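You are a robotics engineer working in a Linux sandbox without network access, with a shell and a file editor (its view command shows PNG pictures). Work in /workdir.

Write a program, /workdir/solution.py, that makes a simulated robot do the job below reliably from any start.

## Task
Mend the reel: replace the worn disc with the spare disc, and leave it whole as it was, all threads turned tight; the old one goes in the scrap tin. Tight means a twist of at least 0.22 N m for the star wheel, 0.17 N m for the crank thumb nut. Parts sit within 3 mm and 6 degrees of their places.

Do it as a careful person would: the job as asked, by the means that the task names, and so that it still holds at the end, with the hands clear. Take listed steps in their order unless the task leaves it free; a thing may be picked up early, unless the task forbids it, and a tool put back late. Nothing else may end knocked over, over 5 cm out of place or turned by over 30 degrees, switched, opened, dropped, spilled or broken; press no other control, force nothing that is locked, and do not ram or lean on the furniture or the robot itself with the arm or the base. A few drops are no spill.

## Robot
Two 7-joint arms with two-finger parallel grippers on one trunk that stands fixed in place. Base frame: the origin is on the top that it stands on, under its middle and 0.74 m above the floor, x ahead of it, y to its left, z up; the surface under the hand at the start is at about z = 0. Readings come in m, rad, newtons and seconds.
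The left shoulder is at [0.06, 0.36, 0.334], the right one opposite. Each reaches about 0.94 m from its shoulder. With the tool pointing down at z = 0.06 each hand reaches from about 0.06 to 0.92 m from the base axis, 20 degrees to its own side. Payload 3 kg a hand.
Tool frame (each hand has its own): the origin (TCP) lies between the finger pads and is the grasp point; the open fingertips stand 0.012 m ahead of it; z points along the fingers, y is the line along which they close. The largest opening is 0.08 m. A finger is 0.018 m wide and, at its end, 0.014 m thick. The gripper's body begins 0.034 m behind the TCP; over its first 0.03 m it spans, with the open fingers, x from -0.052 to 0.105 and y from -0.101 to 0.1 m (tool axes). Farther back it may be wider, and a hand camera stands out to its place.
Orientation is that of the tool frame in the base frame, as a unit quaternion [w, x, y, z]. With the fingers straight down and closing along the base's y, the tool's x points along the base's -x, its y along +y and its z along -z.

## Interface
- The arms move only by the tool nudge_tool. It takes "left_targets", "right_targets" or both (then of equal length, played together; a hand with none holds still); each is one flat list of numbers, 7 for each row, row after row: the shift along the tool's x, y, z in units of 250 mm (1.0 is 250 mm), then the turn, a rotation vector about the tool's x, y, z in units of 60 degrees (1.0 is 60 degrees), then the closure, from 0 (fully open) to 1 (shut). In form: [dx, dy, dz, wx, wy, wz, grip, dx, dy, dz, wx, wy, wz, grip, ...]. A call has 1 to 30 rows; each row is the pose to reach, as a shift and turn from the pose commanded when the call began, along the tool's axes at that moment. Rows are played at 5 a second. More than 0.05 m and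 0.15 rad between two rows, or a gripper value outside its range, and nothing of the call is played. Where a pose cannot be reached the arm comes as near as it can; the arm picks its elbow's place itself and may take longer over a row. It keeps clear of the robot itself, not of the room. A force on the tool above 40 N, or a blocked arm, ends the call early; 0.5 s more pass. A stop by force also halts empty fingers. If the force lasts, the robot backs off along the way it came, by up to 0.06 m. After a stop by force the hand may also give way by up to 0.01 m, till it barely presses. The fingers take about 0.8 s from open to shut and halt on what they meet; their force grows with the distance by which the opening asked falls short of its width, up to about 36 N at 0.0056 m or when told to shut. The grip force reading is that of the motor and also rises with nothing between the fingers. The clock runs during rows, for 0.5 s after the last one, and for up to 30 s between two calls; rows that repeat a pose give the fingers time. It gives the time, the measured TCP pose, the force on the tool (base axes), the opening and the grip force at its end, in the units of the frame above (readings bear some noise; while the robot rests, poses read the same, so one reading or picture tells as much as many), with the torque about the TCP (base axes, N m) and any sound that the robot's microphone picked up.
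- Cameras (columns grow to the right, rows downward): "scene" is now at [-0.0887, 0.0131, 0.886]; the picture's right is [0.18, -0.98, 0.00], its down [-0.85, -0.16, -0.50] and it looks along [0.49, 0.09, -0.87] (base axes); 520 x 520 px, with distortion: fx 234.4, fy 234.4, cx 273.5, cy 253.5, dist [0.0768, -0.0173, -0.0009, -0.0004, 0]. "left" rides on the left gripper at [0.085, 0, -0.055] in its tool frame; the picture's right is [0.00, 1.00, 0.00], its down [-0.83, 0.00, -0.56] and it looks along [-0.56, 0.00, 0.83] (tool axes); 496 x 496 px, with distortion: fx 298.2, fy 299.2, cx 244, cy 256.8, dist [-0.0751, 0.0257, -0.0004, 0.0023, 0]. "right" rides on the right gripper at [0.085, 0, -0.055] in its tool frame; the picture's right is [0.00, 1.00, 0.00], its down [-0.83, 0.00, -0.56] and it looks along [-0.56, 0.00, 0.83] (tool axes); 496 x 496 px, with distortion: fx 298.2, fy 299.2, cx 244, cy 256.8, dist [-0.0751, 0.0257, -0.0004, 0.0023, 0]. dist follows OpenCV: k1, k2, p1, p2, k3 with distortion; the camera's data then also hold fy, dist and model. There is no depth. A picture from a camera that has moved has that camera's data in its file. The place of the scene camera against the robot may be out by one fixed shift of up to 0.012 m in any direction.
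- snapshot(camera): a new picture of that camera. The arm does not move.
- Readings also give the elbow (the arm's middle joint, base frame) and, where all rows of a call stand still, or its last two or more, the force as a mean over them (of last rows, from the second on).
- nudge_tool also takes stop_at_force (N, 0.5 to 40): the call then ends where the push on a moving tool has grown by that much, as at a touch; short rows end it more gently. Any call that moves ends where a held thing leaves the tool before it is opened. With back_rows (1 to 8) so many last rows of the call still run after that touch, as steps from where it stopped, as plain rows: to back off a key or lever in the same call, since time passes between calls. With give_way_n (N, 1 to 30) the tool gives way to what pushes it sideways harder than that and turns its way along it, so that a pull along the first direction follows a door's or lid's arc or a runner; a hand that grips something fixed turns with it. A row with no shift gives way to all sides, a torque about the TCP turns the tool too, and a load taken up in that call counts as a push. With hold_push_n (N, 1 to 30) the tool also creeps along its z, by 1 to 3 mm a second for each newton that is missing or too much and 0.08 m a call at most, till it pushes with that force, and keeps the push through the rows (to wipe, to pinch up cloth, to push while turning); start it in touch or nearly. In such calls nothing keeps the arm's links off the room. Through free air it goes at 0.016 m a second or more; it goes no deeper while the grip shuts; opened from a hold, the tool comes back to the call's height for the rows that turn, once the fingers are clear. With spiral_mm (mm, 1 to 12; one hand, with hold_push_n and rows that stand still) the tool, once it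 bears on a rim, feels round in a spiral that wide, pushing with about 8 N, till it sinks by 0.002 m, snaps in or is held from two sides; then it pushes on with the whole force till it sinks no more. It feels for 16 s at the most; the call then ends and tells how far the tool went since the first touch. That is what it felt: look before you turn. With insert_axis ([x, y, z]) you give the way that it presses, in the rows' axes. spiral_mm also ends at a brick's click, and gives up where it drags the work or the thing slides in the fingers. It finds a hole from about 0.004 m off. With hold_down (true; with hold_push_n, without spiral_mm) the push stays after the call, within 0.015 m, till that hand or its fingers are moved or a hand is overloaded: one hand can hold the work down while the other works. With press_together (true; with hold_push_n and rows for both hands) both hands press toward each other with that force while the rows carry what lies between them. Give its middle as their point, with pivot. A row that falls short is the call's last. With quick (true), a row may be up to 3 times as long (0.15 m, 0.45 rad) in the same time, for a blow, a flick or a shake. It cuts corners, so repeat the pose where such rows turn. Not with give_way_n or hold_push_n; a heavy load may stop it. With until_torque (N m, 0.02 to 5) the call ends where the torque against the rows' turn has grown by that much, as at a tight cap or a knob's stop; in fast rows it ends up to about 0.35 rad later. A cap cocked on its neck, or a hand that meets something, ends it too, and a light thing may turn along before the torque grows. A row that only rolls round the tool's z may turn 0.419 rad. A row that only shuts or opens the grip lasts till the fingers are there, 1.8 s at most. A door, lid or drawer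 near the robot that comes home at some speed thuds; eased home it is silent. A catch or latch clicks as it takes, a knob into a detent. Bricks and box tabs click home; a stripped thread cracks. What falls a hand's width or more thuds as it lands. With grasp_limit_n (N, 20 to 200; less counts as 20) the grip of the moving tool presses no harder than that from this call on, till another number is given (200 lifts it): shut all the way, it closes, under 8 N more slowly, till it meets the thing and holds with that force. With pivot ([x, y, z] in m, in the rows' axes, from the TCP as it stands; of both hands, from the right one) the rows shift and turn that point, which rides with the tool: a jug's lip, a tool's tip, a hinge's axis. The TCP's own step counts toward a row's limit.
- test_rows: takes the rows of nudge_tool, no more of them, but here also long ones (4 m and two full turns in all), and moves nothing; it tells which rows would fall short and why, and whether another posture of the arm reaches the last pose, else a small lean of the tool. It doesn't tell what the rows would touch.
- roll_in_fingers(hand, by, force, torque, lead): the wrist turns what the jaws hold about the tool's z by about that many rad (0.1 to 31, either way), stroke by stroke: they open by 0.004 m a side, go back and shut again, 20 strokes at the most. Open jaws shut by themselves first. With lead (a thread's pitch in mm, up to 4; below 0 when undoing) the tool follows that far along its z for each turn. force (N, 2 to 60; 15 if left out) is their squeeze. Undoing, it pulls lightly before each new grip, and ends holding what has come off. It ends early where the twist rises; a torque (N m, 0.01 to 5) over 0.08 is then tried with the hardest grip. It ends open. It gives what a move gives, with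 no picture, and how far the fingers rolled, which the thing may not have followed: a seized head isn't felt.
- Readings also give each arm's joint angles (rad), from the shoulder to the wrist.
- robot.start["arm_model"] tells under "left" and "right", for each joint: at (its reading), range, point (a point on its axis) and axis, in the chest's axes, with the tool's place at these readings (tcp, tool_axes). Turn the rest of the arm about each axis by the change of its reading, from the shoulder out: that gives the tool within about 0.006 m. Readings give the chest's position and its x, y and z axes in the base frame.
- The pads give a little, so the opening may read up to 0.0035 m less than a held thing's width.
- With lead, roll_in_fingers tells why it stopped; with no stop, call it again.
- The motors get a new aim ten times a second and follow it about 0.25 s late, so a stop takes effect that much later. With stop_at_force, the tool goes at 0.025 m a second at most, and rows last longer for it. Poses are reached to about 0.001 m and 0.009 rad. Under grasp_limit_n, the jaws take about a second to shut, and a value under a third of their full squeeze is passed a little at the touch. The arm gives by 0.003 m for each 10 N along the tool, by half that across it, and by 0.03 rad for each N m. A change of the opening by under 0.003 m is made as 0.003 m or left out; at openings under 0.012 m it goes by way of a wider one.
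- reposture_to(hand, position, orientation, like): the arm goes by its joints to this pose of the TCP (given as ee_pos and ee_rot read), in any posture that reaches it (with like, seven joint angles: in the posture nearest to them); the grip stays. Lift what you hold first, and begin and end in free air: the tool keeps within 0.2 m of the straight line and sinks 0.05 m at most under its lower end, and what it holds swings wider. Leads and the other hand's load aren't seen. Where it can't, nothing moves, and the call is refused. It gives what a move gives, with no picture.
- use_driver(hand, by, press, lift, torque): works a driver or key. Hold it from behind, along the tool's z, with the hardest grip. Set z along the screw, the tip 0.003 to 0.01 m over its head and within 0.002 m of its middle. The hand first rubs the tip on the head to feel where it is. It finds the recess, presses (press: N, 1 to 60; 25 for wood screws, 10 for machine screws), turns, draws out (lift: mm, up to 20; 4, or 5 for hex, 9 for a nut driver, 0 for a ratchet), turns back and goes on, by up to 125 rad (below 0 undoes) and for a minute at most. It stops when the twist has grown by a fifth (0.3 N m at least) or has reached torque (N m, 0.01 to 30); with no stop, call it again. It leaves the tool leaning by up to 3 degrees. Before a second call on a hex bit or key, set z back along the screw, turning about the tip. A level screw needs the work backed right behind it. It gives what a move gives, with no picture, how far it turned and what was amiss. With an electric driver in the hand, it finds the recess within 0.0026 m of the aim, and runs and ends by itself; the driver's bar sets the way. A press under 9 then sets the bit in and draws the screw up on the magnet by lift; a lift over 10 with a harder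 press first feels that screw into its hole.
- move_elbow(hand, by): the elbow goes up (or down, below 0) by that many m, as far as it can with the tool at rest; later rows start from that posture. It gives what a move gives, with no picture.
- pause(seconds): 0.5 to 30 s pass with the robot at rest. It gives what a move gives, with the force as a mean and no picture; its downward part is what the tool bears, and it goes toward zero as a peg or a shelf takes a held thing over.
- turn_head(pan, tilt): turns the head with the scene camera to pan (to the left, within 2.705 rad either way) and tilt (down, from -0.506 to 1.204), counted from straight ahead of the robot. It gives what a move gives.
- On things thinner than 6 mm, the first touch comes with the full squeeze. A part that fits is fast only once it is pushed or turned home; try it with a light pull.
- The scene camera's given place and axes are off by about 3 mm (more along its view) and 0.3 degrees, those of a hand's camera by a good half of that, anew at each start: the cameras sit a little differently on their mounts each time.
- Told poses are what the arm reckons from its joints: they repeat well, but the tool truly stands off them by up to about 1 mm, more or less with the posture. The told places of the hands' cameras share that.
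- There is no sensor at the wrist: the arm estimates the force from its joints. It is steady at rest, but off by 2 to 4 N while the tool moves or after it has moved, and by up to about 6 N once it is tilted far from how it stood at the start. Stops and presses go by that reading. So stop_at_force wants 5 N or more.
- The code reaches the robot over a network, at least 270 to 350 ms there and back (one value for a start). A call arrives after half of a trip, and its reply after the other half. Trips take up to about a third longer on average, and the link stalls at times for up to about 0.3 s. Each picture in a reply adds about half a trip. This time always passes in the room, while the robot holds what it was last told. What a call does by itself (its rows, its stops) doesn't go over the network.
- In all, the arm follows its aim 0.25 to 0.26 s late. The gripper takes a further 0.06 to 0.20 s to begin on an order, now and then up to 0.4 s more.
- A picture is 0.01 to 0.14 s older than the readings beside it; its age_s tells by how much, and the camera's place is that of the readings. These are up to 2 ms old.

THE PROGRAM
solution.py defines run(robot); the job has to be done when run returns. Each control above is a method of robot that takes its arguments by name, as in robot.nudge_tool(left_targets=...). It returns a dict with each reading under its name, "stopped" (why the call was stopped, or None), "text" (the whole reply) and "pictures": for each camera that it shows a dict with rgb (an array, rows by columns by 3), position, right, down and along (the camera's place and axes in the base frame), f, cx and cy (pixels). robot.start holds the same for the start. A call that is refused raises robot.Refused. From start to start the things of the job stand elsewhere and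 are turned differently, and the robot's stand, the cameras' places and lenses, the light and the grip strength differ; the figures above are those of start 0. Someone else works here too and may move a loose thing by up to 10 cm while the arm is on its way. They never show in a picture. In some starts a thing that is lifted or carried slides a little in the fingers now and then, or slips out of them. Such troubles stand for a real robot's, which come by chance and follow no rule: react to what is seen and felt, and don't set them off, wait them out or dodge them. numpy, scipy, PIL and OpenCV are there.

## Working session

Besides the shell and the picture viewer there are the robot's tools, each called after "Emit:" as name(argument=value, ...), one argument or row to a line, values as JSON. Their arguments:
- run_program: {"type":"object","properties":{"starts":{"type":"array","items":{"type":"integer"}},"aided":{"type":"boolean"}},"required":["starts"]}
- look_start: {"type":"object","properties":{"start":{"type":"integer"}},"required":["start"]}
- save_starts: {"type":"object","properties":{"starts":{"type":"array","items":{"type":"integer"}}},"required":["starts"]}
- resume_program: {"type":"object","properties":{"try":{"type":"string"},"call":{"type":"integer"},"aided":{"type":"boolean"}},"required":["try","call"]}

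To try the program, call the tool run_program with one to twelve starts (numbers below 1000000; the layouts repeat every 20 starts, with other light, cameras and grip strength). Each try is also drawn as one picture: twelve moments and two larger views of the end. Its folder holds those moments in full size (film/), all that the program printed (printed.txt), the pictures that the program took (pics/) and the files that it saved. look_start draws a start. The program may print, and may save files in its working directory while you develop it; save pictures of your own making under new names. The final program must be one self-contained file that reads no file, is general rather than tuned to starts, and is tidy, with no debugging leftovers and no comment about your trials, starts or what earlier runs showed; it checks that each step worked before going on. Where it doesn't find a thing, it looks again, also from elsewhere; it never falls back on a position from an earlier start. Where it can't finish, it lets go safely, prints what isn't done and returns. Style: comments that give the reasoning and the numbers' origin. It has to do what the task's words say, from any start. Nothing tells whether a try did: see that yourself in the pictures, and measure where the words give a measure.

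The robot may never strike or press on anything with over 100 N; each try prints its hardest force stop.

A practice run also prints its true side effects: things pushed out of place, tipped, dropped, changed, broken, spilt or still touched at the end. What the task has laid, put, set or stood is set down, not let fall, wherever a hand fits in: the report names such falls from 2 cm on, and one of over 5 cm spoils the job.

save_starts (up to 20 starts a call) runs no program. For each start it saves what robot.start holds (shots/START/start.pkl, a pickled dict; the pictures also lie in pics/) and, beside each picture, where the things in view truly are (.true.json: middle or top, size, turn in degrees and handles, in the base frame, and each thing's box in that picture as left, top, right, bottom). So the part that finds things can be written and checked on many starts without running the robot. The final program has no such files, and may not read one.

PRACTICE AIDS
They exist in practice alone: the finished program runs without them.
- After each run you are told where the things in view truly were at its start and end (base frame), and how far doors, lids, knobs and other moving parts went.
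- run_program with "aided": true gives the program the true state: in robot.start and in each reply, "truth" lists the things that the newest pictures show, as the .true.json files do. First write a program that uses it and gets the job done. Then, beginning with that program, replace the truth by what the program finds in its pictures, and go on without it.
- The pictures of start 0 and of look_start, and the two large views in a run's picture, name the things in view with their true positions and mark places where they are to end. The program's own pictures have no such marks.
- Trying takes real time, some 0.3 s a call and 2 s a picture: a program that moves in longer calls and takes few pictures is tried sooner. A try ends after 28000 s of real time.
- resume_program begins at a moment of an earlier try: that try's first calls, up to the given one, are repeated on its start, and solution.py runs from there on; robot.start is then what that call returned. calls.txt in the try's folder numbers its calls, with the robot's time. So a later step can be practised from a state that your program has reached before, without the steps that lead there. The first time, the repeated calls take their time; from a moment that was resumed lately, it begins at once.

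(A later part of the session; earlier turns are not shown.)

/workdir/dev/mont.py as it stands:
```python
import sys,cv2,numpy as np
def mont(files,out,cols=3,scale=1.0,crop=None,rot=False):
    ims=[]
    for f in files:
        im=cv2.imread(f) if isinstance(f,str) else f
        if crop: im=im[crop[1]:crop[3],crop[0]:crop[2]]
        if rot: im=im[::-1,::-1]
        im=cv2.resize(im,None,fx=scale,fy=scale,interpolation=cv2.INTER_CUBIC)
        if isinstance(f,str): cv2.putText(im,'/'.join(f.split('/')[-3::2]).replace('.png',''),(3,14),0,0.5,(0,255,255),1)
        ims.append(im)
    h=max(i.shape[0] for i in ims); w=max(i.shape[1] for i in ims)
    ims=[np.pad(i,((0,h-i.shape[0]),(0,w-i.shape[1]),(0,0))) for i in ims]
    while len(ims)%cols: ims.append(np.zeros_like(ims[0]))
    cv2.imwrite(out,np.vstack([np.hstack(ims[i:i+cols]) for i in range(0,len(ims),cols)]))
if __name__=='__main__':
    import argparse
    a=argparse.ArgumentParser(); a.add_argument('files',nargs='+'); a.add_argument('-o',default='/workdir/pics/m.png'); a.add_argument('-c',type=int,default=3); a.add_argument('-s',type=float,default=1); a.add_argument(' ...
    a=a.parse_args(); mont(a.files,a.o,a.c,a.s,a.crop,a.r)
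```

```bash
cd /workdir; cat src/e_job.py
```

```text
# ---------------------------------------------------------------------------------------------
# The job

def lookouts(near):
    """Spots from over which the camera sees all that the arm can reach, the nearest first."""
    return sorted(grid((0.28, 0.8), (-0.24, 0.3), 0.24), key=lambda spot: np.linalg.norm(spot - near))


class Job:
    def __init__(self, robot):
        self.robot = robot
        self.arm = Arm(robot, 'right')
        self.bench = Bench(self.arm)
        self.places = self.bench.places
        self.missing = {}                   # things to search for, each with where to begin
        self.settled = []                   # parts that are where they are to end
        self.held = self.grip = None        # the part in the hand, and how it sits there
        self.tin_leans = list(ANY_LEAN)     # in the order in which to try them
        self.misses = Counter()             # failed tries in a row at picking a part up or setting it down
        self.way = None                     # the latest approach
        self.passed = []                    # the swings so far; back along them is a way out of a corner
        self.ceiling = HOVER                # where the hand came down from, and goes back up to
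        self.star_yaw = None                # as it was found, and is to be left
        self.camera_shifts = []

    @property
    def shaft(self):
        return self.places[REEL].at

    def load(self):
        """Where the held part is."""
        p, axes = self.arm.measured()
        return Place(p + axes @ self.grip.anchor, heading_of(axes) + self.grip.twist)

    # Getting about

    def swing(self, way):
        """High over everything to above a pose; whether the robot can come down to it from there."""
        self.arm.rise(self.ceiling)
        self.arm.unwind()
        now = np.array(self.arm.read('joint angles'))
        if not self.bench.clear_swing(now, way.angles):
            detours = (via for via in self.bench.overlooks(way.above, 0.5) + self.passed[:-3:-1]
                       if self.bench.clear_swing(now, via.angles) and self.bench.clear_swing(via.angles, way.angles))
            via = next(detours, None)
            if via is None or not self.arm.swing(via.above, via.axes, via.angles):
                return False
            self.ceiling = via.above[2]
            self.passed.append(via)
        if not self.arm.swing(way.above, way.axes, way.angles):
            return False
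        self.ceiling = way.above[2]
        self.passed.append(way)
        return self.arm.can_follow(self.arm.line(way.p, 0.04))

    def glide(self, way):
        """The same by rows, low and level, as things should be carried."""
        arm, load = self.arm, np.zeros((0, 3))
        if self.held:
            load = (np.vstack([self.load().at, *bodies_of(self.held, self.load())]) - arm.p) @ arm.axes
        poses = self.bench.low_road(way, load, self.held.radius if self.held else 0)
        # A swing that was broken off may have left the hand leaning sideways, where no road begins.
        if not (poses and np.allclose(poses[0][1], arm.axes, atol=0.08)
                and arm.can_follow(poses + [(way.p, way.axes, arm.closure)])):
            return False
        self.ceiling = min(self.ceiling, way.above[2])
        arm.play(arm.line(poses[0][0], 0.04) + poses + poses[-1:])
        arm.swing(arm.p, arm.axes, np.array(arm.read('joint angles')))     # only ends the kept pose's drift
        self.ceiling = way.above[2]
        return True

    def untroubled_first(self, ways):
        troubled = []
        for way in ways:
            if any(np.linalg.norm(way.p - bad.p) < 0.02 and way.axes[:, 1] @ bad.axes[:, 1] > 0.8
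                   for bad in self.bench.troubled):
                troubled.append(way)
            else:
                yield way
        yield from troubled

    def go_over(self, ways):
        """Get to above the first of these poses that the robot can come down to; None if none."""
        ways, again = tee(islice(self.untroubled_first(ways), 10))
        rather, otherwise = (self.glide, self.swing) if self.held else (self.swing, self.glide)
        way = next(filter(rather, ways), None) or next(filter(otherwise, again), None)
        self.way = way or self.way
        return way

    def go_to_reel(self, part, grip, headings):
        way = self.go_over(self.bench.at_reel(part, grip, headings))
        if way is None:
            raise Trouble(f'the hand cannot get to the seat of the {part.name}')
        return way

    # Looking

    def look(self):
        """A picture from the hand. While the jaws are wide open it also tells how the camera sits."""
        picture = self.robot.snapshot(camera='right')['pictures']['right']
        hand = (*self.arm.measured(), self.arm.read('opening'))
        if hand[2] > 0.078:
            shift = camera_shift(View(picture), *hand)
            if shift is not None:
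                self.camera_shifts.append(shift)
        view = View(picture, hand[1] @ np.median(self.camera_shifts or [np.zeros(3)], axis=0))
        return view.without(body for piece in FINGER for body in on_both_fingers(piece, *hand))

    def look_from(self, ways):
        way = self.go_over(ways)
        if way is None:
            raise Trouble('the hand cannot get over the bench')
        if abs(way.p[2] - self.arm.p[2]) > MM:
            self.arm.move(way.p)
        return self.look()

    def look_down(self, at, height=0.48):
        """From 0.48 m the picture takes in 0.4 m all round."""
        return self.look_from(self.bench.overlooks(at, height))

    def look_at_shaft(self, headings):
        """With upright fingers over the shaft, the camera sees the stack at a slant."""
        way = self.go_to_reel(NUT, NUT.grip, headings)
        self.arm.move(np.r_[way.p[:2], 0.23])
        return self.look()

    def all_but(self, thing, view):
        """Blank out whatever may hide a thing that is on the bench or in the tin, or be taken for it."""
        others = {**self.places, self.held: self.load()} if self.held else self.places
        return view.without(body for other, place in others.items() if other is not thing
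                            for body in bodies_of(TIN_WALLS if other is TIN else other, place))

    def sight(self, thing, reach=0.012):
        """Check that a thing on the bench is about where it was, and note just where."""
        view, guess = self.look(), self.places[thing]
        # To a low camera, what is blanked out may stand behind the thing rather than before it.
        place = find(self.all_but(thing, view), thing, guess, reach, 15) or find(view, thing, guess, reach, 15, 0.35)
        if place is None:
            raise Trouble(f'the {thing.name} is not where it was')
        self.places[thing] = place
        return place

    def sight_on_shaft(self, part, turn=15):
        """Check that a part is on the shaft, from another side too if need be; its direction."""
        guess, aside = self.places[part], heading_of(self.arm.axes) + np.array([60, -60])
        place = (find(self.look(), part, guess, 2 * MM, turn)
                 or find(self.look_at_shaft(aside), part, guess, 2 * MM, turn))
        if place is None:
            raise Trouble(f'the {part.name} is not to be seen on the shaft')
        return place.yaw

    def way_up(self, part, place):
        """From above, a part on its head looks much the same. At a slant the right model scores a
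        third more, though the star's wrong one may lead by a tenth; the nut is told by its bore."""
        view = self.all_but(part, self.look_from(self.bench.slants(place.at) + self.bench.overlooks(place.at, 0.2)))
        if part is NUT:
            return UPTURNED[part] if find(view, NUT_BORE, place, 4 * MM, 0, 0.43) else part
        upright, on_head = (match(view, pose, place, 5 * MM, 5)[0] for pose in (part, UPTURNED[part]))
        return UPTURNED[part] if on_head > 1.17 * upright else part

    def search(self, thing, spots):
        """Look for a loose thing from over each spot in turn; a closer look has to bear it out."""
        far, near = (0.3, 0.2) if thing in SMALL else (0.48, 0.3)
        for spot in spots:
            rough = find_anywhere(self.all_but(thing, self.look_down(spot, far)), thing)
            fit = rough and likeliest(self.all_but(thing, self.look_down(rough.at, near)), thing, [rough.at],
                                      0.06 if thing is CRANK else 0.012, 0.33)
            if fit:
                pose, place = fit
                if thing in UPTURNED and pose not in ON_SIDE:
                    pose = self.way_up(thing, place)
                self.places[pose] = place
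                if thing is not TIN and self.bench.in_tin(pose):
                    place.at[2] = TIN_FLOOR
                return True
        return False

    def search_shaft(self, part):
        """A part that slips over the shaft slides down to its seat, its thread or a ledge."""
        view = self.look_at_shaft(ANY_HEADING)
        heights = [THREADS[part].start] if part in THREADS else np.arange(part.seat, STUD_TOP, 2 * MM)
        score, place = max((match(view, part, Place(self.shaft + z * UP), MM, 180) for z in heights),
                           key=itemgetter(0))
        if score > FOUND:
            z = place.at[2] if place.at[2] > heights[0] + 5 * MM else heights[0]
            self.places[part] = Place(self.shaft + z * UP, place.yaw)
        return score > FOUND

    def lose(self, thing):
        self.missing[thing.upright or thing] = self.places.pop(thing).at

    def take_stock(self):
        """Look over the loose things, and go after any that has slipped or that someone has moved."""
        loose = [thing for thing in self.places if thing not in (REEL, LEAFLET) and not self.bench.on_reel(thing)]
        while loose:
            first, middle = loose[0], self.places[loose[0]].at
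            view = self.look_down(middle, 0.44)
            for thing in [other for other in loose if np.linalg.norm(self.places[other].at - middle) < 0.25]:
                clear, known = self.all_but(thing, view), self.places[thing]
                place = find(clear, thing, known, 0.012, 15, 0.3)
                # Just where it was left, a fainter outline is proof enough.
                if place or find(clear, thing, known, 2 * MM, 3, 0.2):
                    self.places[thing] = place or known
                    loose.remove(thing)
            if first in loose:
                self.lose(first)
                loose.remove(first)
        for thing, near in list(self.missing.items()):
            over_shaft = np.linalg.norm((near - self.shaft)[:2]) < 0.1     # the hand stops late after a slip
            if not (self.search(thing, [near]) or over_shaft and self.search_shaft(thing)
                    or self.search(thing, lookouts(near))):
                raise Trouble(f'the {thing.name} is nowhere to be seen')
            del self.missing[thing]

    def scenes(self):
        """Pictures of the scene camera; the arm may hide things in one, so it moves between them."""
        yield View(self.robot.start['pictures']['scene'])
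        for spot in ((0.3, -0.35), (0.7, -0.35)):
            self.look_down(np.array(spot))
            yield View(self.robot.snapshot(camera='scene')['pictures']['scene'])

    def find_leaflet(self):
        """It is the one tall thing that the arm must keep off. The scene camera places it to 20 mm,
        and from 0.62 m up all of it is in the hand's picture."""
        rough = next(filter(None, (find_anywhere(scene, LEAFLET) for scene in self.scenes())), None)
        if rough:
            self.places[LEAFLET] = find(self.look_down(rough.at, 0.62), LEAFLET, rough, 0.03, 5, 0.38) or rough

    def find_reel(self):
        spots = list(tinted_spots(next(self.scenes()), REEL))
        views = (self.look_down(spot) for spot in spots + lookouts(spots[0]))
        reel = next(filter(None, (find_anywhere(view, REEL) for view in views)), None)
        if reel is None:
            raise Trouble('the reel is nowhere to be seen')
        self.places[REEL] = reel
        self.places.update({part: Place(reel.at + part.seat * UP, reel.yaw) for part in STACK})

    def find_shaft(self):
        """Two close looks at the nut and the crank, with opposite headings: what is left of the
        camera's error then cancels."""
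        seen, ways = [], self.bench.overlooks(self.shaft, 0.33)
        for heading in self.arm.easy_heading(self.shaft) + np.array([90, -90, 60, -120, 120, -60]):
            view = self.look_from(sorted(ways, key=lambda way: abs(wrap(heading_of(way.axes) - heading))))
            nut = find(view, NUT, self.places[NUT], 8 * MM, 0)
            crank = nut and find(view, CRANK, Place(nut.at + (CRANK.seat - NUT.seat) * UP), MM, 180)
            if crank:
                seen.append((nut.at * [1, 1, 0], spin(crank.yaw)[:, 0]))
            if len(seen) == 2:
                break
        else:
            raise Trouble('the nut and the crank are not to be seen on the reel')
        self.places[REEL].at, direction = np.mean(seen, axis=0)
        self.bench.crank_yaw = bearing(direction)
        self.places.update({part: Place(self.shaft + part.seat * UP, self.bench.crank_yaw) for part in STACK})

    def survey(self):
        self.look()
        self.find_leaflet()
        self.find_reel()
        self.find_shaft()
        self.missing = dict.fromkeys((TIN, SPARE), self.shaft - [0, 0.1, 0])
        self.take_stock()

    # Holding and letting go

    def close_on(self, part, grip, z):
        """Shut the jaws on a part whose underside is at height z."""
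        # The pads have a recess, so they may read up to 5 mm less on the same part.
        if not -5 * MM < self.arm.jaws(0) - grip.width < 2.5 * MM:
            self.arm.jaws(grip.opening)
            raise Trouble(f'the jaws did not close on the {part.name}')
        p, axes = self.arm.measured()
        self.held, self.grip = part, grip.shifted(axes.T @ UP * (z - (p + axes @ grip.anchor)[2]))

    def off_in_grip(self, deepest=8):
        """How far the camera sees the held part from where it is taken to be, in tool axes. Along
        their own line the jaws have centred it, but it may have sunk by up to `deepest` mm. Its size
        in the picture tells that only to 1 mm, so the least sinking that fits nearly as well counts."""
        view, part, expected = self.look(), self.held, self.load()
        fits = [match(view, part, Place(expected.at - sunk * MM * UP, expected.yaw), 6 * MM, 10)
                for sunk in range(deepest + 1)]
        least = max(0.2, 0.85 * max(score for score, _ in fits))     # the pads hide some of it
        seen = next((place for score, place in fits if score > least), None)
        if seen is None or part in (CRANK, STAR) and abs(seen.yaw - expected.yaw) > 5:
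            raise Trouble(f'the {part.name} sits awry in the fingers')
        return self.arm.axes.T @ (seen.at - expected.at) * [1, 0, 1]
< truncated lines 289-418 >
...dings)
        self.arm.move(np.r_[way.p[:2], 0.22])
        self.arm.jaws(grip.opening)
        z = self.places[part].at[2]
        if not any(self.arm.feel(way.p[2] + z - part.seat, force) for force in (8, 6)):
            raise Trouble(f'the fingers met something over the {part.name}')
        self.close_on(part, grip, z)

    def lift_off(self):
        """Draw the held part up the shaft, feeling round wherever its bore catches on a ledge."""
        arm = self.arm
        top = arm.p[2] + STUD_TOP + 0.014 - self.load().at[2]
        self.places.pop(self.held, None)
        for _ in range(5):
            if arm.p[2] > top or arm.feel(top, 6):
                return
            arm.spiral(UP)
        raise Lost(f'the {self.held.name} sticks on the shaft')

    def slide_on(self, z, slack):
        """Bring the held part down the shaft till its underside is at z, feeling round on each ledge."""
        for _ in range(5):
            if self.lower(z) < slack:
                return
            self.arm.spiral(-UP)
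        raise Trouble(f'the {self.held.name} does not go down the shaft')

    def offer(self, headings):
        """Hold the part just over the shaft. If it has slid in the fingers by more than the camera
        errs, the hand makes up for that."""
        part = self.held
        way = self.go_to_reel(part, self.grip, headings)
        self.arm.move(way.p + (STUD_TOP + 0.014 - part.seat) * UP)
        off = self.off_in_grip()
        if np.linalg.norm(off) > 2.5 * MM:
            self.grip = self.grip.shifted(off)
            self.arm.move(self.arm.p - self.arm.axes @ off)

    # Threads

    def stroke_middle(self, part):
        if part is NUT:
            return self.headings(CRANK)[0]
        return self.arm.easy_heading(self.shaft)

    def feel_axis(self):
        """Shut jaws centre on a threaded part, which tells where the shaft is along their line."""
        line = self.arm.measured()[1][:, 1] * [1, 1, 0]
        off = line @ (self.load().at - self.shaft)
        self.places[REEL].at = self.shaft + 0.2 * np.clip(off, -1.5 * MM, 1.5 * MM) * line

    def regrip(self, part, back):
        """Open, roll back and shut again, on a part that the thread holds."""
        arm, z = self.arm, self.places[part].at[2]
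        axes = hand_axes(heading_of(arm.axes) + back)
        p = self.shaft + z * UP - axes @ part.grip.anchor
        loose = 1 - part.grip.opening / 0.08
        self.held = None
        arm.play([(arm.p, arm.axes, loose)] + [(q, turned, loose) for q, turned, _ in arm.roll(back)]
                 + [(p, axes, loose)] * 2)
        self.close_on(part, part.grip, z)
        self.feel_axis()

    def turn(self, part, angle, **options):
        """Turn the held part on its thread (above 0 undoes it), following its climb."""
        arm, thread, z = self.arm, THREADS[part], self.places[part].at[2]
        halfway = heading_of(arm.axes) + angle / 2

        def height(turn):
            return np.clip(z + turn * (thread.start - part.seat) / thread.length, part.seat, thread.start)

        whole = arm.play(arm.orbit(self.shaft, angle, height(angle) - z), **options)
        made = angle / 2 + wrap(heading_of(arm.axes) - halfway)
        self.places[part] = Place(self.shaft + height(made) * UP, self.load().yaw)
        return whole

    def turn_to_seat(self, part):
        thread = THREADS[part]
        return thread.length * (self.places[part].at[2] - part.seat) / (thread.start - part.seat)

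    def comes_away(self):
        """A pull of 3 mm is 10 N on a thread that still holds, and the hand then hardly rises."""
        arm = self.arm
        low = np.r_[arm.p[:2], arm.measured()[0][2]]
        arm.play([(low + 3 * MM * UP, arm.axes, arm.closure)] * 2)
        free = arm.measured()[0][2] - low[2] > 1.6 * MM and arm.feel(low[2] + 7 * MM, 6)
        if not free:
            arm.play([(low, arm.axes, arm.closure)] * 2)
        return free

    def take_hold(self, part, heading):
        """Grip a part that is on its thread, about this heading."""
        if part is STAR:
            self.go_to_reel(part, part.grip, [heading])
            self.arm.move(np.r_[self.arm.p[:2], 0.22])
            heading += wrap(self.sight_on_shaft(part, 36) - part.grip.twist - heading, part.period)
        self.grip_on_reel(part, [heading])

    def unscrew(self, part):
        thread = THREADS[part]
        self.take_hold(part, self.stroke_middle(part) - thread.sweep / 2)
        if part is STAR and self.star_yaw is None:
            self.star_yaw = self.load().yaw
        for _ in range(int(1.6 * thread.length / thread.sweep)):
            self.turn(part, thread.sweep)
            self.feel_axis()
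            if self.turn_to_seat(part) > 0.7 * thread.length and self.comes_away():
                return
            self.regrip(part, -thread.sweep)
        raise Trouble(f'the {part.name} does not come off')

    def start_thread(self, part):
        """Lay the held part on its thread and give it a first stroke, till a pull finds it fast."""
        thread = THREADS[part]
        heading = self.stroke_middle(part) + thread.sweep / 2
        if part is STAR:    # it is tight 6 degrees past its seat, where its arms should point as they did
            heading += wrap(self.star_yaw + thread.length + 6 - self.grip.twist - heading, part.period)
        for _ in range(4):
            self.offer([heading])
            self.slide_on(thread.start, thread.slack)
            self.arm.move(self.arm.p - MM * UP)     # about 3 N, to let the thread bite
            self.places[part] = Place(self.shaft + thread.start * UP)
            self.turn(part, -thread.sweep)
            if not self.comes_away():
                return
            self.lift_off()
        raise Trouble(f'the thread does not take the {part.name}')

    def nip_up(self, part):
        """Small steps, read at rest, till the twist is well over what is asked or the pads slip.
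        At the seat it grows by 0.025 N m a degree or more."""
        readings = [self.arm.read('torque')[2]]
        for _ in range(12):
            self.turn(part, -3)
            readings.append(self.arm.read('torque')[2])
            if np.mean(readings[-2:]) > readings[0] + THREADS[part].tight + 0.1:
                return

    def released_twist(self, part):
        """The torque reading drifts by 0.1 N m and more as the arm moves, but hardly at rest. So
        the twist is what it drops by when only the jaws open; that errs by about 0.07 N m."""
        loaded = self.arm.read('torque')[2]
        self.arm.jaws(part.grip.opening)
        return loaded - self.arm.read('torque')[2]

    def tighten(self, part):
        """Whole strokes till just before the seat, then short ones till the twist is there."""
        thread, twists = THREADS[part], []
        first = self.stroke_middle(part) + thread.sweep / 2
        for _ in range(int(thread.length / thread.sweep) + 14):
            back = wrap(first - heading_of(self.arm.axes) - 120) + 120
            self.regrip(part, back - wrap(back, part.period) if part.period else back)
            free = min(self.turn_to_seat(part) - 15, thread.sweep)
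            if free < 6:
                self.nip_up(part)
            elif self.turn(part, -free, until_torque=0.5):
                continue
            twists.append(self.released_twist(part))
            # One measure must pass the mark by far; several in a row, each after more turning, by less.
            if np.cumsum(np.array(twists[::-1]) - thread.tight).max() > 0.3:
                break
        else:
            raise Trouble(f'the {part.name} does not get tight')
        if self.places[part].at[2] > part.seat + 2 * MM:
            raise Trouble(f'the {part.name} binds above its seat')
        print(f'The {part.name} is tight at {max(twists):.2f} N m.')

    # The steps

    def headings(self, part):
        return [self.bench.crank_yaw - self.bench.fitting(part).twist] if part is CRANK else range(0, 360, 15)

    def remove(self, part):
        if part in THREADS:
            self.unscrew(part)
        else:
            self.grip_on_reel(part, self.headings(part))
        self.lift_off()
        self.off_in_grip()
        if part is not WORN:
            self.set_down(self.bench.fitting(part))

    def scrap(self, part):
        """Lay the disc in the tin. If the hand has no room there, take the disc with another lean."""
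        if not self.bench.in_tin(part):
            if not self.held:
                grips = map(part.grip.varied, self.tin_leans)
                self.pick_up(part, (grip for grip in grips if any(self.bench.into_tin(grip))))
            way = self.go_over(self.bench.into_tin(self.grip))
            if way is None:
                self.tin_leans.sort(key=lambda tilt: tilt == self.grip.tilt)
                self.set_down(part.grip.varied(0))
                return
            self.lay_in_tin(way)
        if self.bench.in_tin(part):
            del self.places[part]
            self.settled.append(part)

    def lay_in_tin(self, way):
        """The way leaves the rim only 4 mm, so it is planned anew if the tin is 3 mm off."""
        part, planned = self.held, self.places[TIN].at
        self.arm.move(way.p + 0.06 * UP)
        off = self.sight(TIN).at - planned
        if np.linalg.norm(off) > 3 * MM:
            return
        self.arm.move(way.p + off + 0.045 * UP)
        self.sight(TIN, 4 * MM)
        self.arm.feel(way.p[2] - MM)
        if self.load().at[2] > TIN_FLOOR + 0.016:
            raise Trouble('the hand met something over the tin')
        self.let_go(Place(self.load().at * [1, 1, 0] + TIN_FLOOR * UP), TIN_OPENING)
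        self.arm.feel(self.arm.p[2] + 0.05)
        self.sight(TIN)
        self.sight(part, 0.03)

    def fit(self, part):
        if not self.bench.on_reel(part):
            self.get(part)
            if part in THREADS:
                self.start_thread(part)
        elif part in THREADS:
            self.take_hold(part, self.stroke_middle(part) - THREADS[part].sweep / 2)
        else:
            self.grip_on_reel(part, self.headings(part))
            self.lift_off()
        if part in THREADS:
            self.tighten(part)
        else:
            self.offer(self.headings(part))
            # A part may have slid down in the fingers unseen. Only the crank has a ledge so near its seat.
            self.slide_on(part.seat, (3 if part is CRANK else 9) * MM)
        self.let_go(Place(self.shaft + part.seat * UP, self.load().yaw))
        self.arm.feel(0.22, 8)
        self.sight_on_shaft(part)
        # The task allows the crank 6 degrees, and the camera errs by under 1. The nut can drag it.
        if part in (CRANK, NUT) and abs(wrap(self.sight_on_shaft(CRANK) - self.bench.crank_yaw)) > 5:
            self.settled = [other for other in self.settled if other is not CRANK]
            raise Trouble('the crank has turned out of its place')
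        self.settled.append(part)

    def check_tin(self):
        """Someone may have moved the tin since the disc went in."""
        self.take_stock()
        middle = self.places[TIN].at + TIN_FLOOR * UP
        if not find(self.look_down(middle, 0.3), WORN, Place(middle), 0.03, 0):
            self.settled.remove(WORN)
            self.missing[WORN] = middle
            raise Trouble('the worn disc is not in the tin')

    def next_step(self):
        """What is to do next follows from where the parts are; None when all of them are settled."""
        for lying in FALLEN:
            if lying in self.places:
                return self.stand_up, lying
        due = next((part for part in REBUILD if part not in self.settled), None)
        for part in STACK:
            if self.bench.on_reel(part) and part is not due and part not in self.settled:
                return self.remove, part
        if WORN not in self.settled:
            return self.scrap, WORN
        return due and (self.fit, due)

    # When a step has gone wrong

    def get_clear(self, trouble):
        """Back the hand off. A part stays where it stands by itself; any other comes along."""
        arm, held = self.arm, self.held
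        if held and (isinstance(trouble, Lost) or arm.read('opening') < self.grip.width / 2):
            self.let_go()
            self.lose(held)
        elif held in self.places:
            self.let_go(self.places[held])
        elif held and np.linalg.norm((self.load().at - self.shaft)[:2]) < 0.01:
            self.lift_off()
        elif not held and arm.closure == 1:
            arm.jaws(min(arm.read('opening') + 0.012, 0.08))
        arm.feel(max(arm.p[2], min(arm.p[2] + 0.06, self.ceiling)), 12)

    def recover(self, trouble):
        """Get back to an empty hand, with the place of every thing known. The next try comes from
        another side, unless a slip was all."""
        if self.way and not isinstance(trouble, Lost):
            self.bench.troubled.append(self.way)
        self.get_clear(trouble)
        if self.held:
            self.set_down(WORN.grip.varied(0) if self.held is WORN else self.bench.fitting(self.held))
        self.take_stock()

    def mend(self):
        """The job has 15 to 17 steps; any one of them may go wrong nine times."""
        trouble, todo, setbacks = None, None, Counter()
        for _ in range(100):
            try:
                if trouble:
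                    self.recover(trouble)
                if self.bench.crank_yaw is None:
                    self.survey()
                trouble, todo = None, self.next_step()
                if todo is None:
                    self.check_tin()
                    return
                step, part = todo
                step(part)
            except (Trouble, self.robot.Refused) as setback:
                trouble = setback
                setbacks[todo] += 1
                if setbacks[todo] > 9:
                    raise
                print(f'Setback: {trouble}')
        raise Trouble('the steps lead nowhere')

    def give_up(self, trouble):
        """Set down what the hand holds, or failing that let go of it where it is."""
        try:
            self.get_clear(trouble)
            if self.held:
                self.set_down(self.grip)
        except (Trouble, self.robot.Refused):
            if self.held:
                self.lower(0.0)
                self.let_go()

    def carry_out(self):
        try:
            # The left hand waits before its shoulder, over everything.
            Arm(self.robot, 'left').move(np.array([0.30, 0.50, 0.45]))
            self.mend()
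            print('The reel is mended, and the worn disc is in the tin.')
        except (Trouble, self.robot.Refused) as trouble:
            left = [part.name for part in (WORN, *REBUILD) if part not in self.settled]
            print(f'Stopped, as {trouble}. Not in place: {", ".join(left) or "nothing"}.')
            self.give_up(trouble)
        self.arm.rise(self.ceiling)


def run(robot):
    Job(robot).carry_out()
```

```bash
cd /workdir; sed -n 255,425p src/e_job.py
```

```text
        self.bench.crank_yaw = bearing(direction)
        self.places.update({part: Place(self.shaft + part.seat * UP, self.bench.crank_yaw) for part in STACK})

    def survey(self):
        self.look()
        self.find_leaflet()
        self.find_reel()
        self.find_shaft()
        self.missing = dict.fromkeys((TIN, SPARE), self.shaft - [0, 0.1, 0])
        self.take_stock()

    # Holding and letting go

    def close_on(self, part, grip, z):
        """Shut the jaws on a part whose underside is at height z."""
        # The pads have a recess, so they may read up to 5 mm less on the same part.
        if not -5 * MM < self.arm.jaws(0) - grip.width < 2.5 * MM:
            self.arm.jaws(grip.opening)
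            raise Trouble(f'the jaws did not close on the {part.name}')
        p, axes = self.arm.measured()
        self.held, self.grip = part, grip.shifted(axes.T @ UP * (z - (p + axes @ grip.anchor)[2]))

    def off_in_grip(self, deepest=8):
        """How far the camera sees the held part from where it is taken to be, in tool axes. Along
        their own line the jaws have centred it, but it may have sunk by up to `deepest` mm. Its size
        in the picture tells that only to 1 mm, so the least sinking that fits nearly as well counts."""
        view, part, expected = self.look(), self.held, self.load()
        fits = [match(view, part, Place(expected.at - sunk * MM * UP, expected.yaw), 6 * MM, 10)
                for sunk in range(deepest + 1)]
        least = max(0.2, 0.85 * max(score for score, _ in fits))     # the pads hide some of it
        seen = next((place for score, place in fits if score > least), None)
        if seen is None or part in (CRANK, STAR) and abs(seen.yaw - expected.yaw) > 5:
            raise Trouble(f'the {part.name} sits awry in the fingers')
        return self.arm.axes.T @ (seen.at - expected.at) * [1, 0, 1]

    def let_go(self, place=None, opening=None):
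        self.places[self.held] = place or self.load()
        self.arm.jaws(opening or self.grip.opening)
        self.held = None

    def lower(self, z):
        """Down until the load bears, which should be with its underside at z. Gives the rest of
        the way that was not made. A stop high up is tried twice, since noise can cause one."""
        for _ in range(2):
            self.arm.touch_down(self.arm.p[2] + z - self.load().at[2])
            short = self.load().at[2] - z
            if short < 3 * MM:
                break
        return short

    def set_down(self, retake):
        """Stand the held part on the bench, where the grip `retake` can get it again."""
        part = self.held
        way = self.go_over(self.bench.parkings(part, self.grip, retake))
        if way is None:
            raise Trouble(f'there is no room for the {part.name}')
        self.arm.move(way.p + 0.045 * UP)
        # If it bears too high at a second spot as well, that is due to how it hangs in the fingers.
        if abs(self.lower(0.0)) > 8 * MM and not self.misses[part]:
            self.misses[part] += 1
            raise Trouble(f'something is in the way of the {part.name}')
        del self.misses[part]
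        place = self.load()
        self.let_go(Place(place.at * [1, 1, 0], place.yaw))
        self.arm.move(self.arm.p + 0.05 * UP)
        self.sight(part)

    def pick_up(self, part, grips):
        """Take a part from the bench with the first of these grips that has room, and tell which.
        If none has, or two tries have failed, the part is hemmed in or propped on something."""
        self.misses[part] += 1
        for grip in grips if self.misses[part] % 3 else ():
            way = self.go_over(self.bench.on_bench(part, grip))
            if way:
                break
        else:
            if not (self.misses[part] % 2 and self.fish_out(part)):     # the two take turns
                self.draw_out(part)
            raise Trouble(f'the {part.name} had to be brought into the open')
        arm, heading = self.arm, heading_of(way.axes)
        arm.jaws(grip.opening)
        arm.move(way.p + 0.05 * UP)     # still over any loose thing, wherever it may have been moved
        place = self.sight(part)
        if part.period:
            heading += wrap(place.yaw - grip.twist - heading, part.period)
        axes = hand_axes(heading, grip.tilt)
        p = place.at - axes @ grip.anchor
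        arm.steer(p + 0.035 * UP, axes)
        if not arm.feel(p[2]):
            if arm.p[2] > p[2] + 3 * MM:
                raise Trouble(f'the fingers met something over the {part.name}')
            arm.move(arm.p + MM * UP)
        self.sight(part, 4 * MM)
        self.close_on(part, grip, place.at[2])
        # The aim and the look at the grip each err by 0.5 mm, so up to there their mean is best.
        off = self.off_in_grip(deepest=0)
        self.grip = self.grip.shifted(off - np.clip(off / 2, -0.5 * MM, 0.5 * MM))
        del self.places[part], self.misses[part]
        arm.move(arm.p + 0.04 * UP)
        return grip

    def get(self, part):
        """Have a part in the hand with the grip that it needs. Where that has no room, another one
        first moves it into the open."""
        needed = self.bench.fitting(part)
        if self.pick_up(part, [needed, *part.other_grips()]) is not needed:
            self.set_down(needed)
            self.pick_up(part, [needed])

    def stand_up(self, lying):
        """Put a fallen part down nearly upright; it tips onto its foot by itself."""
        self.get(lying)
        way = self.go_over(self.bench.parkings(lying, lying.release, lying.release))
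        if way is None:
            raise Trouble(f'there is no room to stand up the {lying.upright.name}')
        self.arm.move(way.p + 0.05 * UP)
        if not self.arm.feel(way.p[2] - 2 * MM):
            self.arm.move(self.arm.p + 1.5 * MM * UP)     # fingers that bear on the bench jam as they open
        self.let_go()
        self.lose(lying)
        self.arm.feel(self.arm.p[2] + 0.05, 8)
        self.take_stock()

    def fish_out(self, part):
        """Take a part as it lies, at whatever width, and put it in the open; False if there is no room to."""
        arm, place = self.arm, self.places[part]
        for opening in (0.04, 0.07):
            way = self.go_over(self.bench.pinches(part, opening))
            if way:
                break
        else:
            return False
        arm.jaws(opening)
        arm.move(way.p + 0.05 * UP)
        arm.feel(way.p[2], step=1.5 * MM)
        grip = Grip((0, 0, 0), max(arm.jaws(0), 0.01), opening, tilt_of(way.axes), place.yaw - heading_of(way.axes))
        self.close_on(part, grip, place.at[2])
        del self.places[part], self.misses[part]
        arm.feel(arm.p[2] + 0.04, 12)
        self.set_down(self.bench.fitting(part))
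        return True

    def draw_out(self, part):
        """Put the shut fingers on a part that they cannot get round, and draw it into the open."""
        arm, best = self.arm, self.bench.way_out(part)
        for shift in (share * spin(aside) @ best for share in (1, 0.3) for aside in (0, 45, -45)):
            way = self.go_over(self.bench.touches(part, shift))
            if way:
                break
        else:
            raise Trouble(f'the hand cannot get at the {part.name}')
        arm.jaws(0)
        arm.move(way.p + 0.05 * UP)
        if not arm.feel(2 * MM - (hand_points(0) @ way.axes.T)[:, 2].min(), step=1.5 * MM):
            arm.push(-UP, arm.line(arm.p + shift, 3 * MM), stop_at_force=15)
        self.lose(part)
        arm.feel(arm.p[2] + 0.05, 15)
        arm.jaws(0.08)

    # On the shaft

    def grip_on_reel(self, part, headings):
        grip = self.bench.fitting(part)
        way = self.go_to_reel(part, grip, headings)
        self.arm.move(np.r_[way.p[:2], 0.22])
        self.arm.jaws(grip.opening)
        z = self.places[part].at[2]
        if not any(self.arm.feel(way.p[2] + z - part.seat, force) for force in (8, 6)):
            raise Trouble(f'the fingers met something over the {part.name}')
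        self.close_on(part, grip, z)
```

```bash
cd /workdir; cat dev/harness.py; cat dev/keep.sh; cat dev/tr.sh; cat dev/seq.py
```

```text
# ---- dev harness
import pickle, traceback, time
NAMES = {NUT: 'crank thumb nut', CRANK: 'reel crank', STAR: 'star wheel', SLEEVE: 'spacer sleeve', COVER: 'drag cover', PLATE: 'pressure plate',
         WORN: 'worn disc', SPARE: 'spare disc', TIN: 'troll scrap', LEAFLET: 'leaflet', REEL: 'drag cover', NUT_BORE: 'crank thumb nut'}
class Dev: truth = {}; known = {}; queries = []; snaps = 0; job = None; log = None; low = {}; hand = None
def true_place(thing, T):
    thing = thing.upright or thing; t = T.get(NAMES[thing]) or (T.get('scrap tin') if thing is TIN else None)
    if not t: return None
    c = np.array(t.get('centre', t.get('top')), float); yaw = t['yaw']
    c -= spin(yaw) @ [{CRANK: 0.0125, STAR: 0.00235}.get(thing, 0), 0, 0]
    c[2] = (t.get('foot_top_z') or [0])[0] if thing not in (REEL, TIN, LEAFLET) else 0
    return Place(c, yaw)
def err(thing, place):
    tp = true_place(thing, Dev.truth) or thing in (REEL, LEAFLET) and true_place(thing, Dev.known)
    if not tp or not place: return f'true {tp and tp.at}'
    return f'err {((place.at - tp.at) * 1e3).round(1)} {wrap(place.yaw - tp.yaw, thing.period or 1e-9):.1f} tilt {(Dev.truth.get(NAMES[thing.upright or thing]) or {}).get("tilt")}'
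def note(view, thing, guess, reach, turn, kind, score, place):
    tp = true_place(thing, Dev.truth); j = Dev.job
    Dev.queries.append(dict(snap=Dev.snaps, kind=kind, thing=thing.name, guess=guess and (guess.at.copy(), guess.yaw), reach=reach, turn=turn, score=score, found=place and (place.at.copy(), place.yaw),
        true=tp and (tp.at, tp.yaw), truth=Dev.truth, hand=(*j.arm.measured(), j.arm.read('opening')), held=j.held and (j.held.name, j.grip.anchor, j.grip.twist, j.grip.tilt),
        shift=np.median(j.camera_shifts or [np.zeros(3)], axis=0), places={t.name: (p.at.copy(), p.yaw) for t, p in j.places.items() if p}))
def find(view, thing, guess, reach, turn, least=FOUND):
    score, place = match(view, thing, guess, reach, turn); note(view, thing, guess, reach, turn, 'near', score, place)
    line = f'    find {thing.name} snap {Dev.snaps} score {score:.2f} moved {((place.at - guess.at) * 1e3).round(1)[:2]} {wrap(place.yaw - guess.yaw):.1f} {err(thing, place)}'
    Dev.log.write(line + '\n')
    if score <= least: 'stats' in TOPPLE or print(line)
    else: Dev.low[thing.name] = min(Dev.low.get(thing.name, 1), round(score, 2))
    return place if score > least else None
_likeliest, _candidates = likeliest, candidates
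def candidates(view, thing, spots, reach):
    found = _candidates(view, thing, spots, reach); Dev.found.append([round(s, 2) for s, _ in found[:2]]); return found
def likeliest(view, thing, spots, reach, least):
    Dev.found = []; fit = _likeliest(view, thing, spots, reach, least); pose, place = fit or (thing, None); note(view, pose, None, None, None, 'any', 0, place)
    line = f'    likeliest {pose.name} snap {Dev.snaps} z {view.eye[2]:.2f} {Dev.found} {np.round(view.colour(bodies_of(pose, place)), 2) if fit else ""} {err(pose, place)}'
    Dev.log.write(line + '\n')
    if Dev.job.steps: print(line)
    return fit
class Spy:
    def __init__(s, robot): s.r = robot; s.start = robot.start; s.Refused = robot.Refused; s.n = 0; s.log = Dev.log = open('trace.txt', 'w'); s.ymin = 0; s.t = 0; s.spirals = 0
    def __getattr__(s, name):
        f = getattr(s.r, name)
        def call(**kw):
            try: rep = f(**kw)
            except s.r.Refused as e:
                s.log.write(f'REFUSED {name} {e}\n'); print('  REFUSED', name, str(e)[:200]); raise
            s.n += 1; s.spirals += 'spiral_mm' in kw
            if rep.get('stopped') and 'left the tool' in rep['stopped']: print('  SLIP', s.n, np.round(rep['right_ee_pos'], 3), name)
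            if name == 'snapshot':
                Dev.snaps += 1; Dev.truth = {t['name']: t for t in rep.get('truth', [])}; Dev.known.update(Dev.truth)
            who = '/'.join(fr.name for fr in traceback.extract_stack()[-6:-1] if fr.name not in ('play', 'call', 'run', 'mend', 'carry_out', '<genexpr>'))
            if 'right_ee_pos' in rep:
                g = lambda v, k=1, n=1: ' '.join('%.*f' % (n, x * k) for x in v)
                w, x, y, z = rep['right_ee_rot']; R = Rotation.from_quat([x, y, z, w]).as_matrix(); s.ymin = min(s.ymin, rep['right_elbow'][1])
                s.log.write(f"{s.n} t{rep['t']:.0f} {who} p {g(rep['right_ee_pos'], 1000)} h {heading_of(R):.1f} F {g(rep['right_force'])} Tz {rep['right_torque'][2]} w {rep['right_opening'] * 1000:.1f} ff {rep['right_finger_force']}"
                            + (f" q {g(rep['right_joint angles'], 1, 2)}" if name in ('reposture_to', 'move_elbow') or 'rise' in who else '') + f" {(rep.get('stopped') or '')[-110:]} {rep.get('sound') or ''}\n")
                if rep.get('sound'): print('  SOUND', s.n, rep['sound'])
                s.t = rep['t']
            else: s.log.write(f"{s.n} {who} {name} {rep['text'][:160] if name == 'test_rows' else Dev.snaps}\n")
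            s.log.flush()
            return rep
        return call
class DevJob(Job):
    states = {}; i = -1
    def survey(job):
        if not RESUME:
            super().survey(); print('shaft', (job.shaft * 1e3).round(2), 'crank', round(job.bench.crank_yaw, 1), {t.name: err(t, job.places[t]) for t in (SPARE,)}); return
        things = {t.name: t for t in NAMES}; job.i = RESUME['step'] - 1
        job.places.update({things[n]: Place(np.array(a), y) for n, (a, y) in RESUME['places'].items()})
        job.arm.p, job.arm.axes, job.arm.closure, job.ceiling, job.camera_shifts = np.array(RESUME['p']), np.array(RESUME['axes']), RESUME['grip'], RESUME['ceiling'], RESUME['shifts']
        job.settled = [things[n] for n in RESUME['settled']]; job.bench.crank_yaw = job.star_yaw = RESUME['crank']; job.way = Approach(np.zeros(3), np.eye(3), None, None, 0)
        if 'lost' in RESUME:
            job.arm.catch_up = job.arm.catch_up; job.arm.p, job.arm.axes = job.arm.measured(); job.arm.jaws(0.036); job.places.pop(things[RESUME['lost']], None); job.missing[things[RESUME['lost']]] = job.arm.p.copy(); job.take_stock()
    def next_step(job):
        todo = super().next_step(); job.i += 1; r = job.robot
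        if not job.held: job.states[job.i] = dict(places={t.name: (p.at.tolist(), float(p.yaw)) for t, p in job.places.items()}, p=job.arm.p.tolist(), axes=job.arm.axes.tolist(), grip=float(job.arm.closure), ceiling=float(job.ceiling),
            shifts=np.array(job.camera_shifts).tolist(), crank=job.bench.crank_yaw, settled=[p.name for p in job.settled], step=job.i, call=r.n + (RESUME['call'] if RESUME else 0), arm_model=r.start['arm_model'])
        line = f'{job.i} {todo and todo[0].__name__} {todo and todo[1].name} c{r.n} t{r.t:.0f} sp{r.spirals}'
        Dev.log.write(f'STEP {line} shaft {(job.shaft[:2] * 1000).round(2)}\n'); job.steps.append(line)
        return todo
    armed = False; quiet = False
    def glide(job, way):
        if not (job.armed and job.held): return super().glide(way)
        arm, play = job.arm, job.arm.play
        def dropping(poses):
            del arm.play; job.armed = False; P = np.array([arm.p] + [p for p, _, _ in poses]); run = np.cumsum(np.linalg.norm(np.diff(P, axis=0), axis=1) + 0.004)
            n = int(np.searchsorted(run, job.rng.uniform(0, run[-1]))); wide = 1 - min(0.08, job.grip.width + 0.014) / 0.08; poses = poses + poses[-1:] * 3
            job.dropped = ((poses[n][0] - job.shaft) @ spin(job.places[REEL].yaw) * 1e3).round()
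            if n > 24: play(poses[:n - 8]); poses, n = poses[n - 8:], 8
            play(poses[:n] + [(p, a, wide) for p, a, _ in poses[n:n + 2]]); raise Lost('dropped')
        arm.play = dropping
        try: return super().glide(way)
        finally: arm.__dict__.pop('play', None)
    def trial(job, part, action):
        job.armed, job.dropped, notes, c0 = True, None, [], job.robot.n
        try: action(); trouble = None
        except Trouble as t: trouble = t
        job.armed = False; Dev.known.pop(NAMES[part], None); rest = None; c1 = job.robot.n
        for k in range(7):
            try:
                try:
                    if trouble: notes.append(str(trouble)[-26:]); Dev.log.write(f'TROUBLE {trouble}\n'); Job.recover(job, trouble)
                finally: rest = rest or Dev.known.get(NAMES[part])
                for lying in FALLEN:
                    if lying in job.places: notes.append('stand'); job.stand_up(lying)
                if job.bench.on_reel(part):
                    notes.append('shaft'); job.unscrew(part) if part in THREADS else job.grip_on_reel(part, job.headings(part)); job.lift_off(); job.off_in_grip()
                elif part in job.places: job.get(part)
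                else: trouble = None; continue
                break
            except (Trouble, job.robot.Refused) as t:
                trouble = t
                if 'nowhere' in str(t) and 'nowhere' in notes[-1] or 'get at' in str(t): notes.append(str(t)[-26:]); break
        now = Dev.known.get(NAMES[part]); ok = job.held is part and now and (now.get('tilt', 0) < 10 or part in (SLEEVE, WORN) and now['tilt'] > 170)
        print('OK ' if ok else 'BAD', part.name, f'c{c1} s{Dev.snaps}', job.dropped, rest and (((np.array(rest['centre']) - job.shaft) @ spin(job.places[REEL].yaw) * 1e3).round().tolist(), rest.get('tilt')), notes[1:] if job.dropped is not None else notes)
        if not ok and not job.held:
            job.missing.pop(part, None)
            for t in [f for f in FALLEN if f.upright is part] + [part]: job.places.pop(t, None)
            if now: c = np.array(now['centre']); HeightMap.ROBOT.append((circle(c[0], c[1], part.radius * 0.8), c[2] + 0.015))
            if now and c[2] > 0.07: raise KeyError('on the reel')
        return ok
    def mend(job):
        if 'experiment' in globals(): job.survey(); job.steps.append('exp'); return experiment(job)
        if 'stats' not in TOPPLE: return super().mend()
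        job.survey(); job.rng = np.random.default_rng(int(job.robot.t * 100))
        for part in STACK:
            park = lambda: job.set_down(job.bench.fitting(part))
            ok = job.trial(part, lambda: (job.remove(part), park()))
            for k in range(2 if part is CRANK else 1): ok = ok and job.trial(part, lambda: (job.offer(job.headings(part)), park()))
            if job.held: park()
    def way_up(job, part, place):
        global match
        m, scores = match, []
        def match(*a): r = m(*a); scores.append(round(r[0], 2)); return r
        try: pose = super().way_up(part, place)
        finally: match = m
        note(None, part, place, 0, 0, 'slant', 0, None); print(file=Dev.log, *('    way up', pose.name, scores, 'snap', Dev.snaps, 'tilt', (Dev.truth.get(NAMES[part]) or {}).get('tilt'))); return pose
    def released_twist(job, part):
        t = super().released_twist(part); print(f'  twist {part.name} {t:.2f} to seat {job.turn_to_seat(part):.0f} call {job.robot.n}'); return t
    def recover(job, trouble):
        print('  at', job.steps[-1:], 'call', job.robot.n); Dev.log.write(f'TROUBLE {trouble}\n')
        if 'stats' in TOPPLE: raise KeyError('trouble')
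        super().recover(trouble)
        print('  recovered', job.robot.n, {n: (t.get('centre'), t.get('tilt')) for n, t in Dev.known.items() if t.get('tilt')})
def run(robot):
    np.set_printoptions(suppress=True); robot = Spy(robot); Dev.known.update({t['name']: t for t in robot.start.get('truth', [])}); Dev.truth = dict(Dev.known)
    if RESUME: robot.start = dict(robot.start, arm_model=RESUME['arm_model'])
    job = Dev.job = DevJob(robot); job.steps = []; t0 = time.process_time()
    try: job.carry_out()
    except Exception: print(traceback.format_exc(limit=-3)[:700])
    print('END', job.steps[-1:], 'calls', robot.n, 't', robot.t, 'cpu', round(time.process_time() - t0), 'elbow y', robot.ymin, 'shaft', REEL in job.places and (job.shaft[:2] * 1e3).round(2), 'low', Dev.low)
    pickle.dump(dict(queries=Dev.queries, states=job.states), open('dev.pkl', 'wb'))
#!/bin/bash
# copy the pictures of runs into data/
for d in /workdir/runs/$1_*; do n=$(basename $d); mkdir -p /workdir/data/$n; cp -r $d/pics $d/dev.pkl $d/trace.txt $d/printed.txt /workdir/data/$n/ 2>/dev/null; done; du -sh /workdir/data
#!/bin/bash
awk -v a=$2 -v b=$3 '$1+0>=a && $1+0<=b {p=1} $1+0>b {p=0} p' /workdir/data/$1/trace.txt | grep -v "test_rows every\|snapshot\|find s[cp]" | sed 's/l changed by as much.*/STOP/; s/ Tz [-0-9.]*//; s/ ff [-0-9.]*//' | cut -c1-175; echo
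import sys,glob,os,cv2,numpy as np
from mont import mont
run,a,b=sys.argv[1],int(sys.argv[2]),int(sys.argv[3]); size=int(sys.argv[4]) if len(sys.argv)>4 else 250
ims=[]
for f in sorted(glob.glob(f'/workdir/data/{run}/pics/*_right.png'),key=lambda f:int(os.path.basename(f).split('_')[0])):
    n=int(os.path.basename(f).split('_')[0])
    if a<=n<=b:
        im=cv2.resize(cv2.imread(f),(size,size),interpolation=cv2.INTER_AREA); cv2.putText(im,str(n),(2,14),0,0.5,(0,255,255),1); ims.append(im)
print(len(ims)); mont(ims,'/workdir/pics/m.png',1500//size)
```

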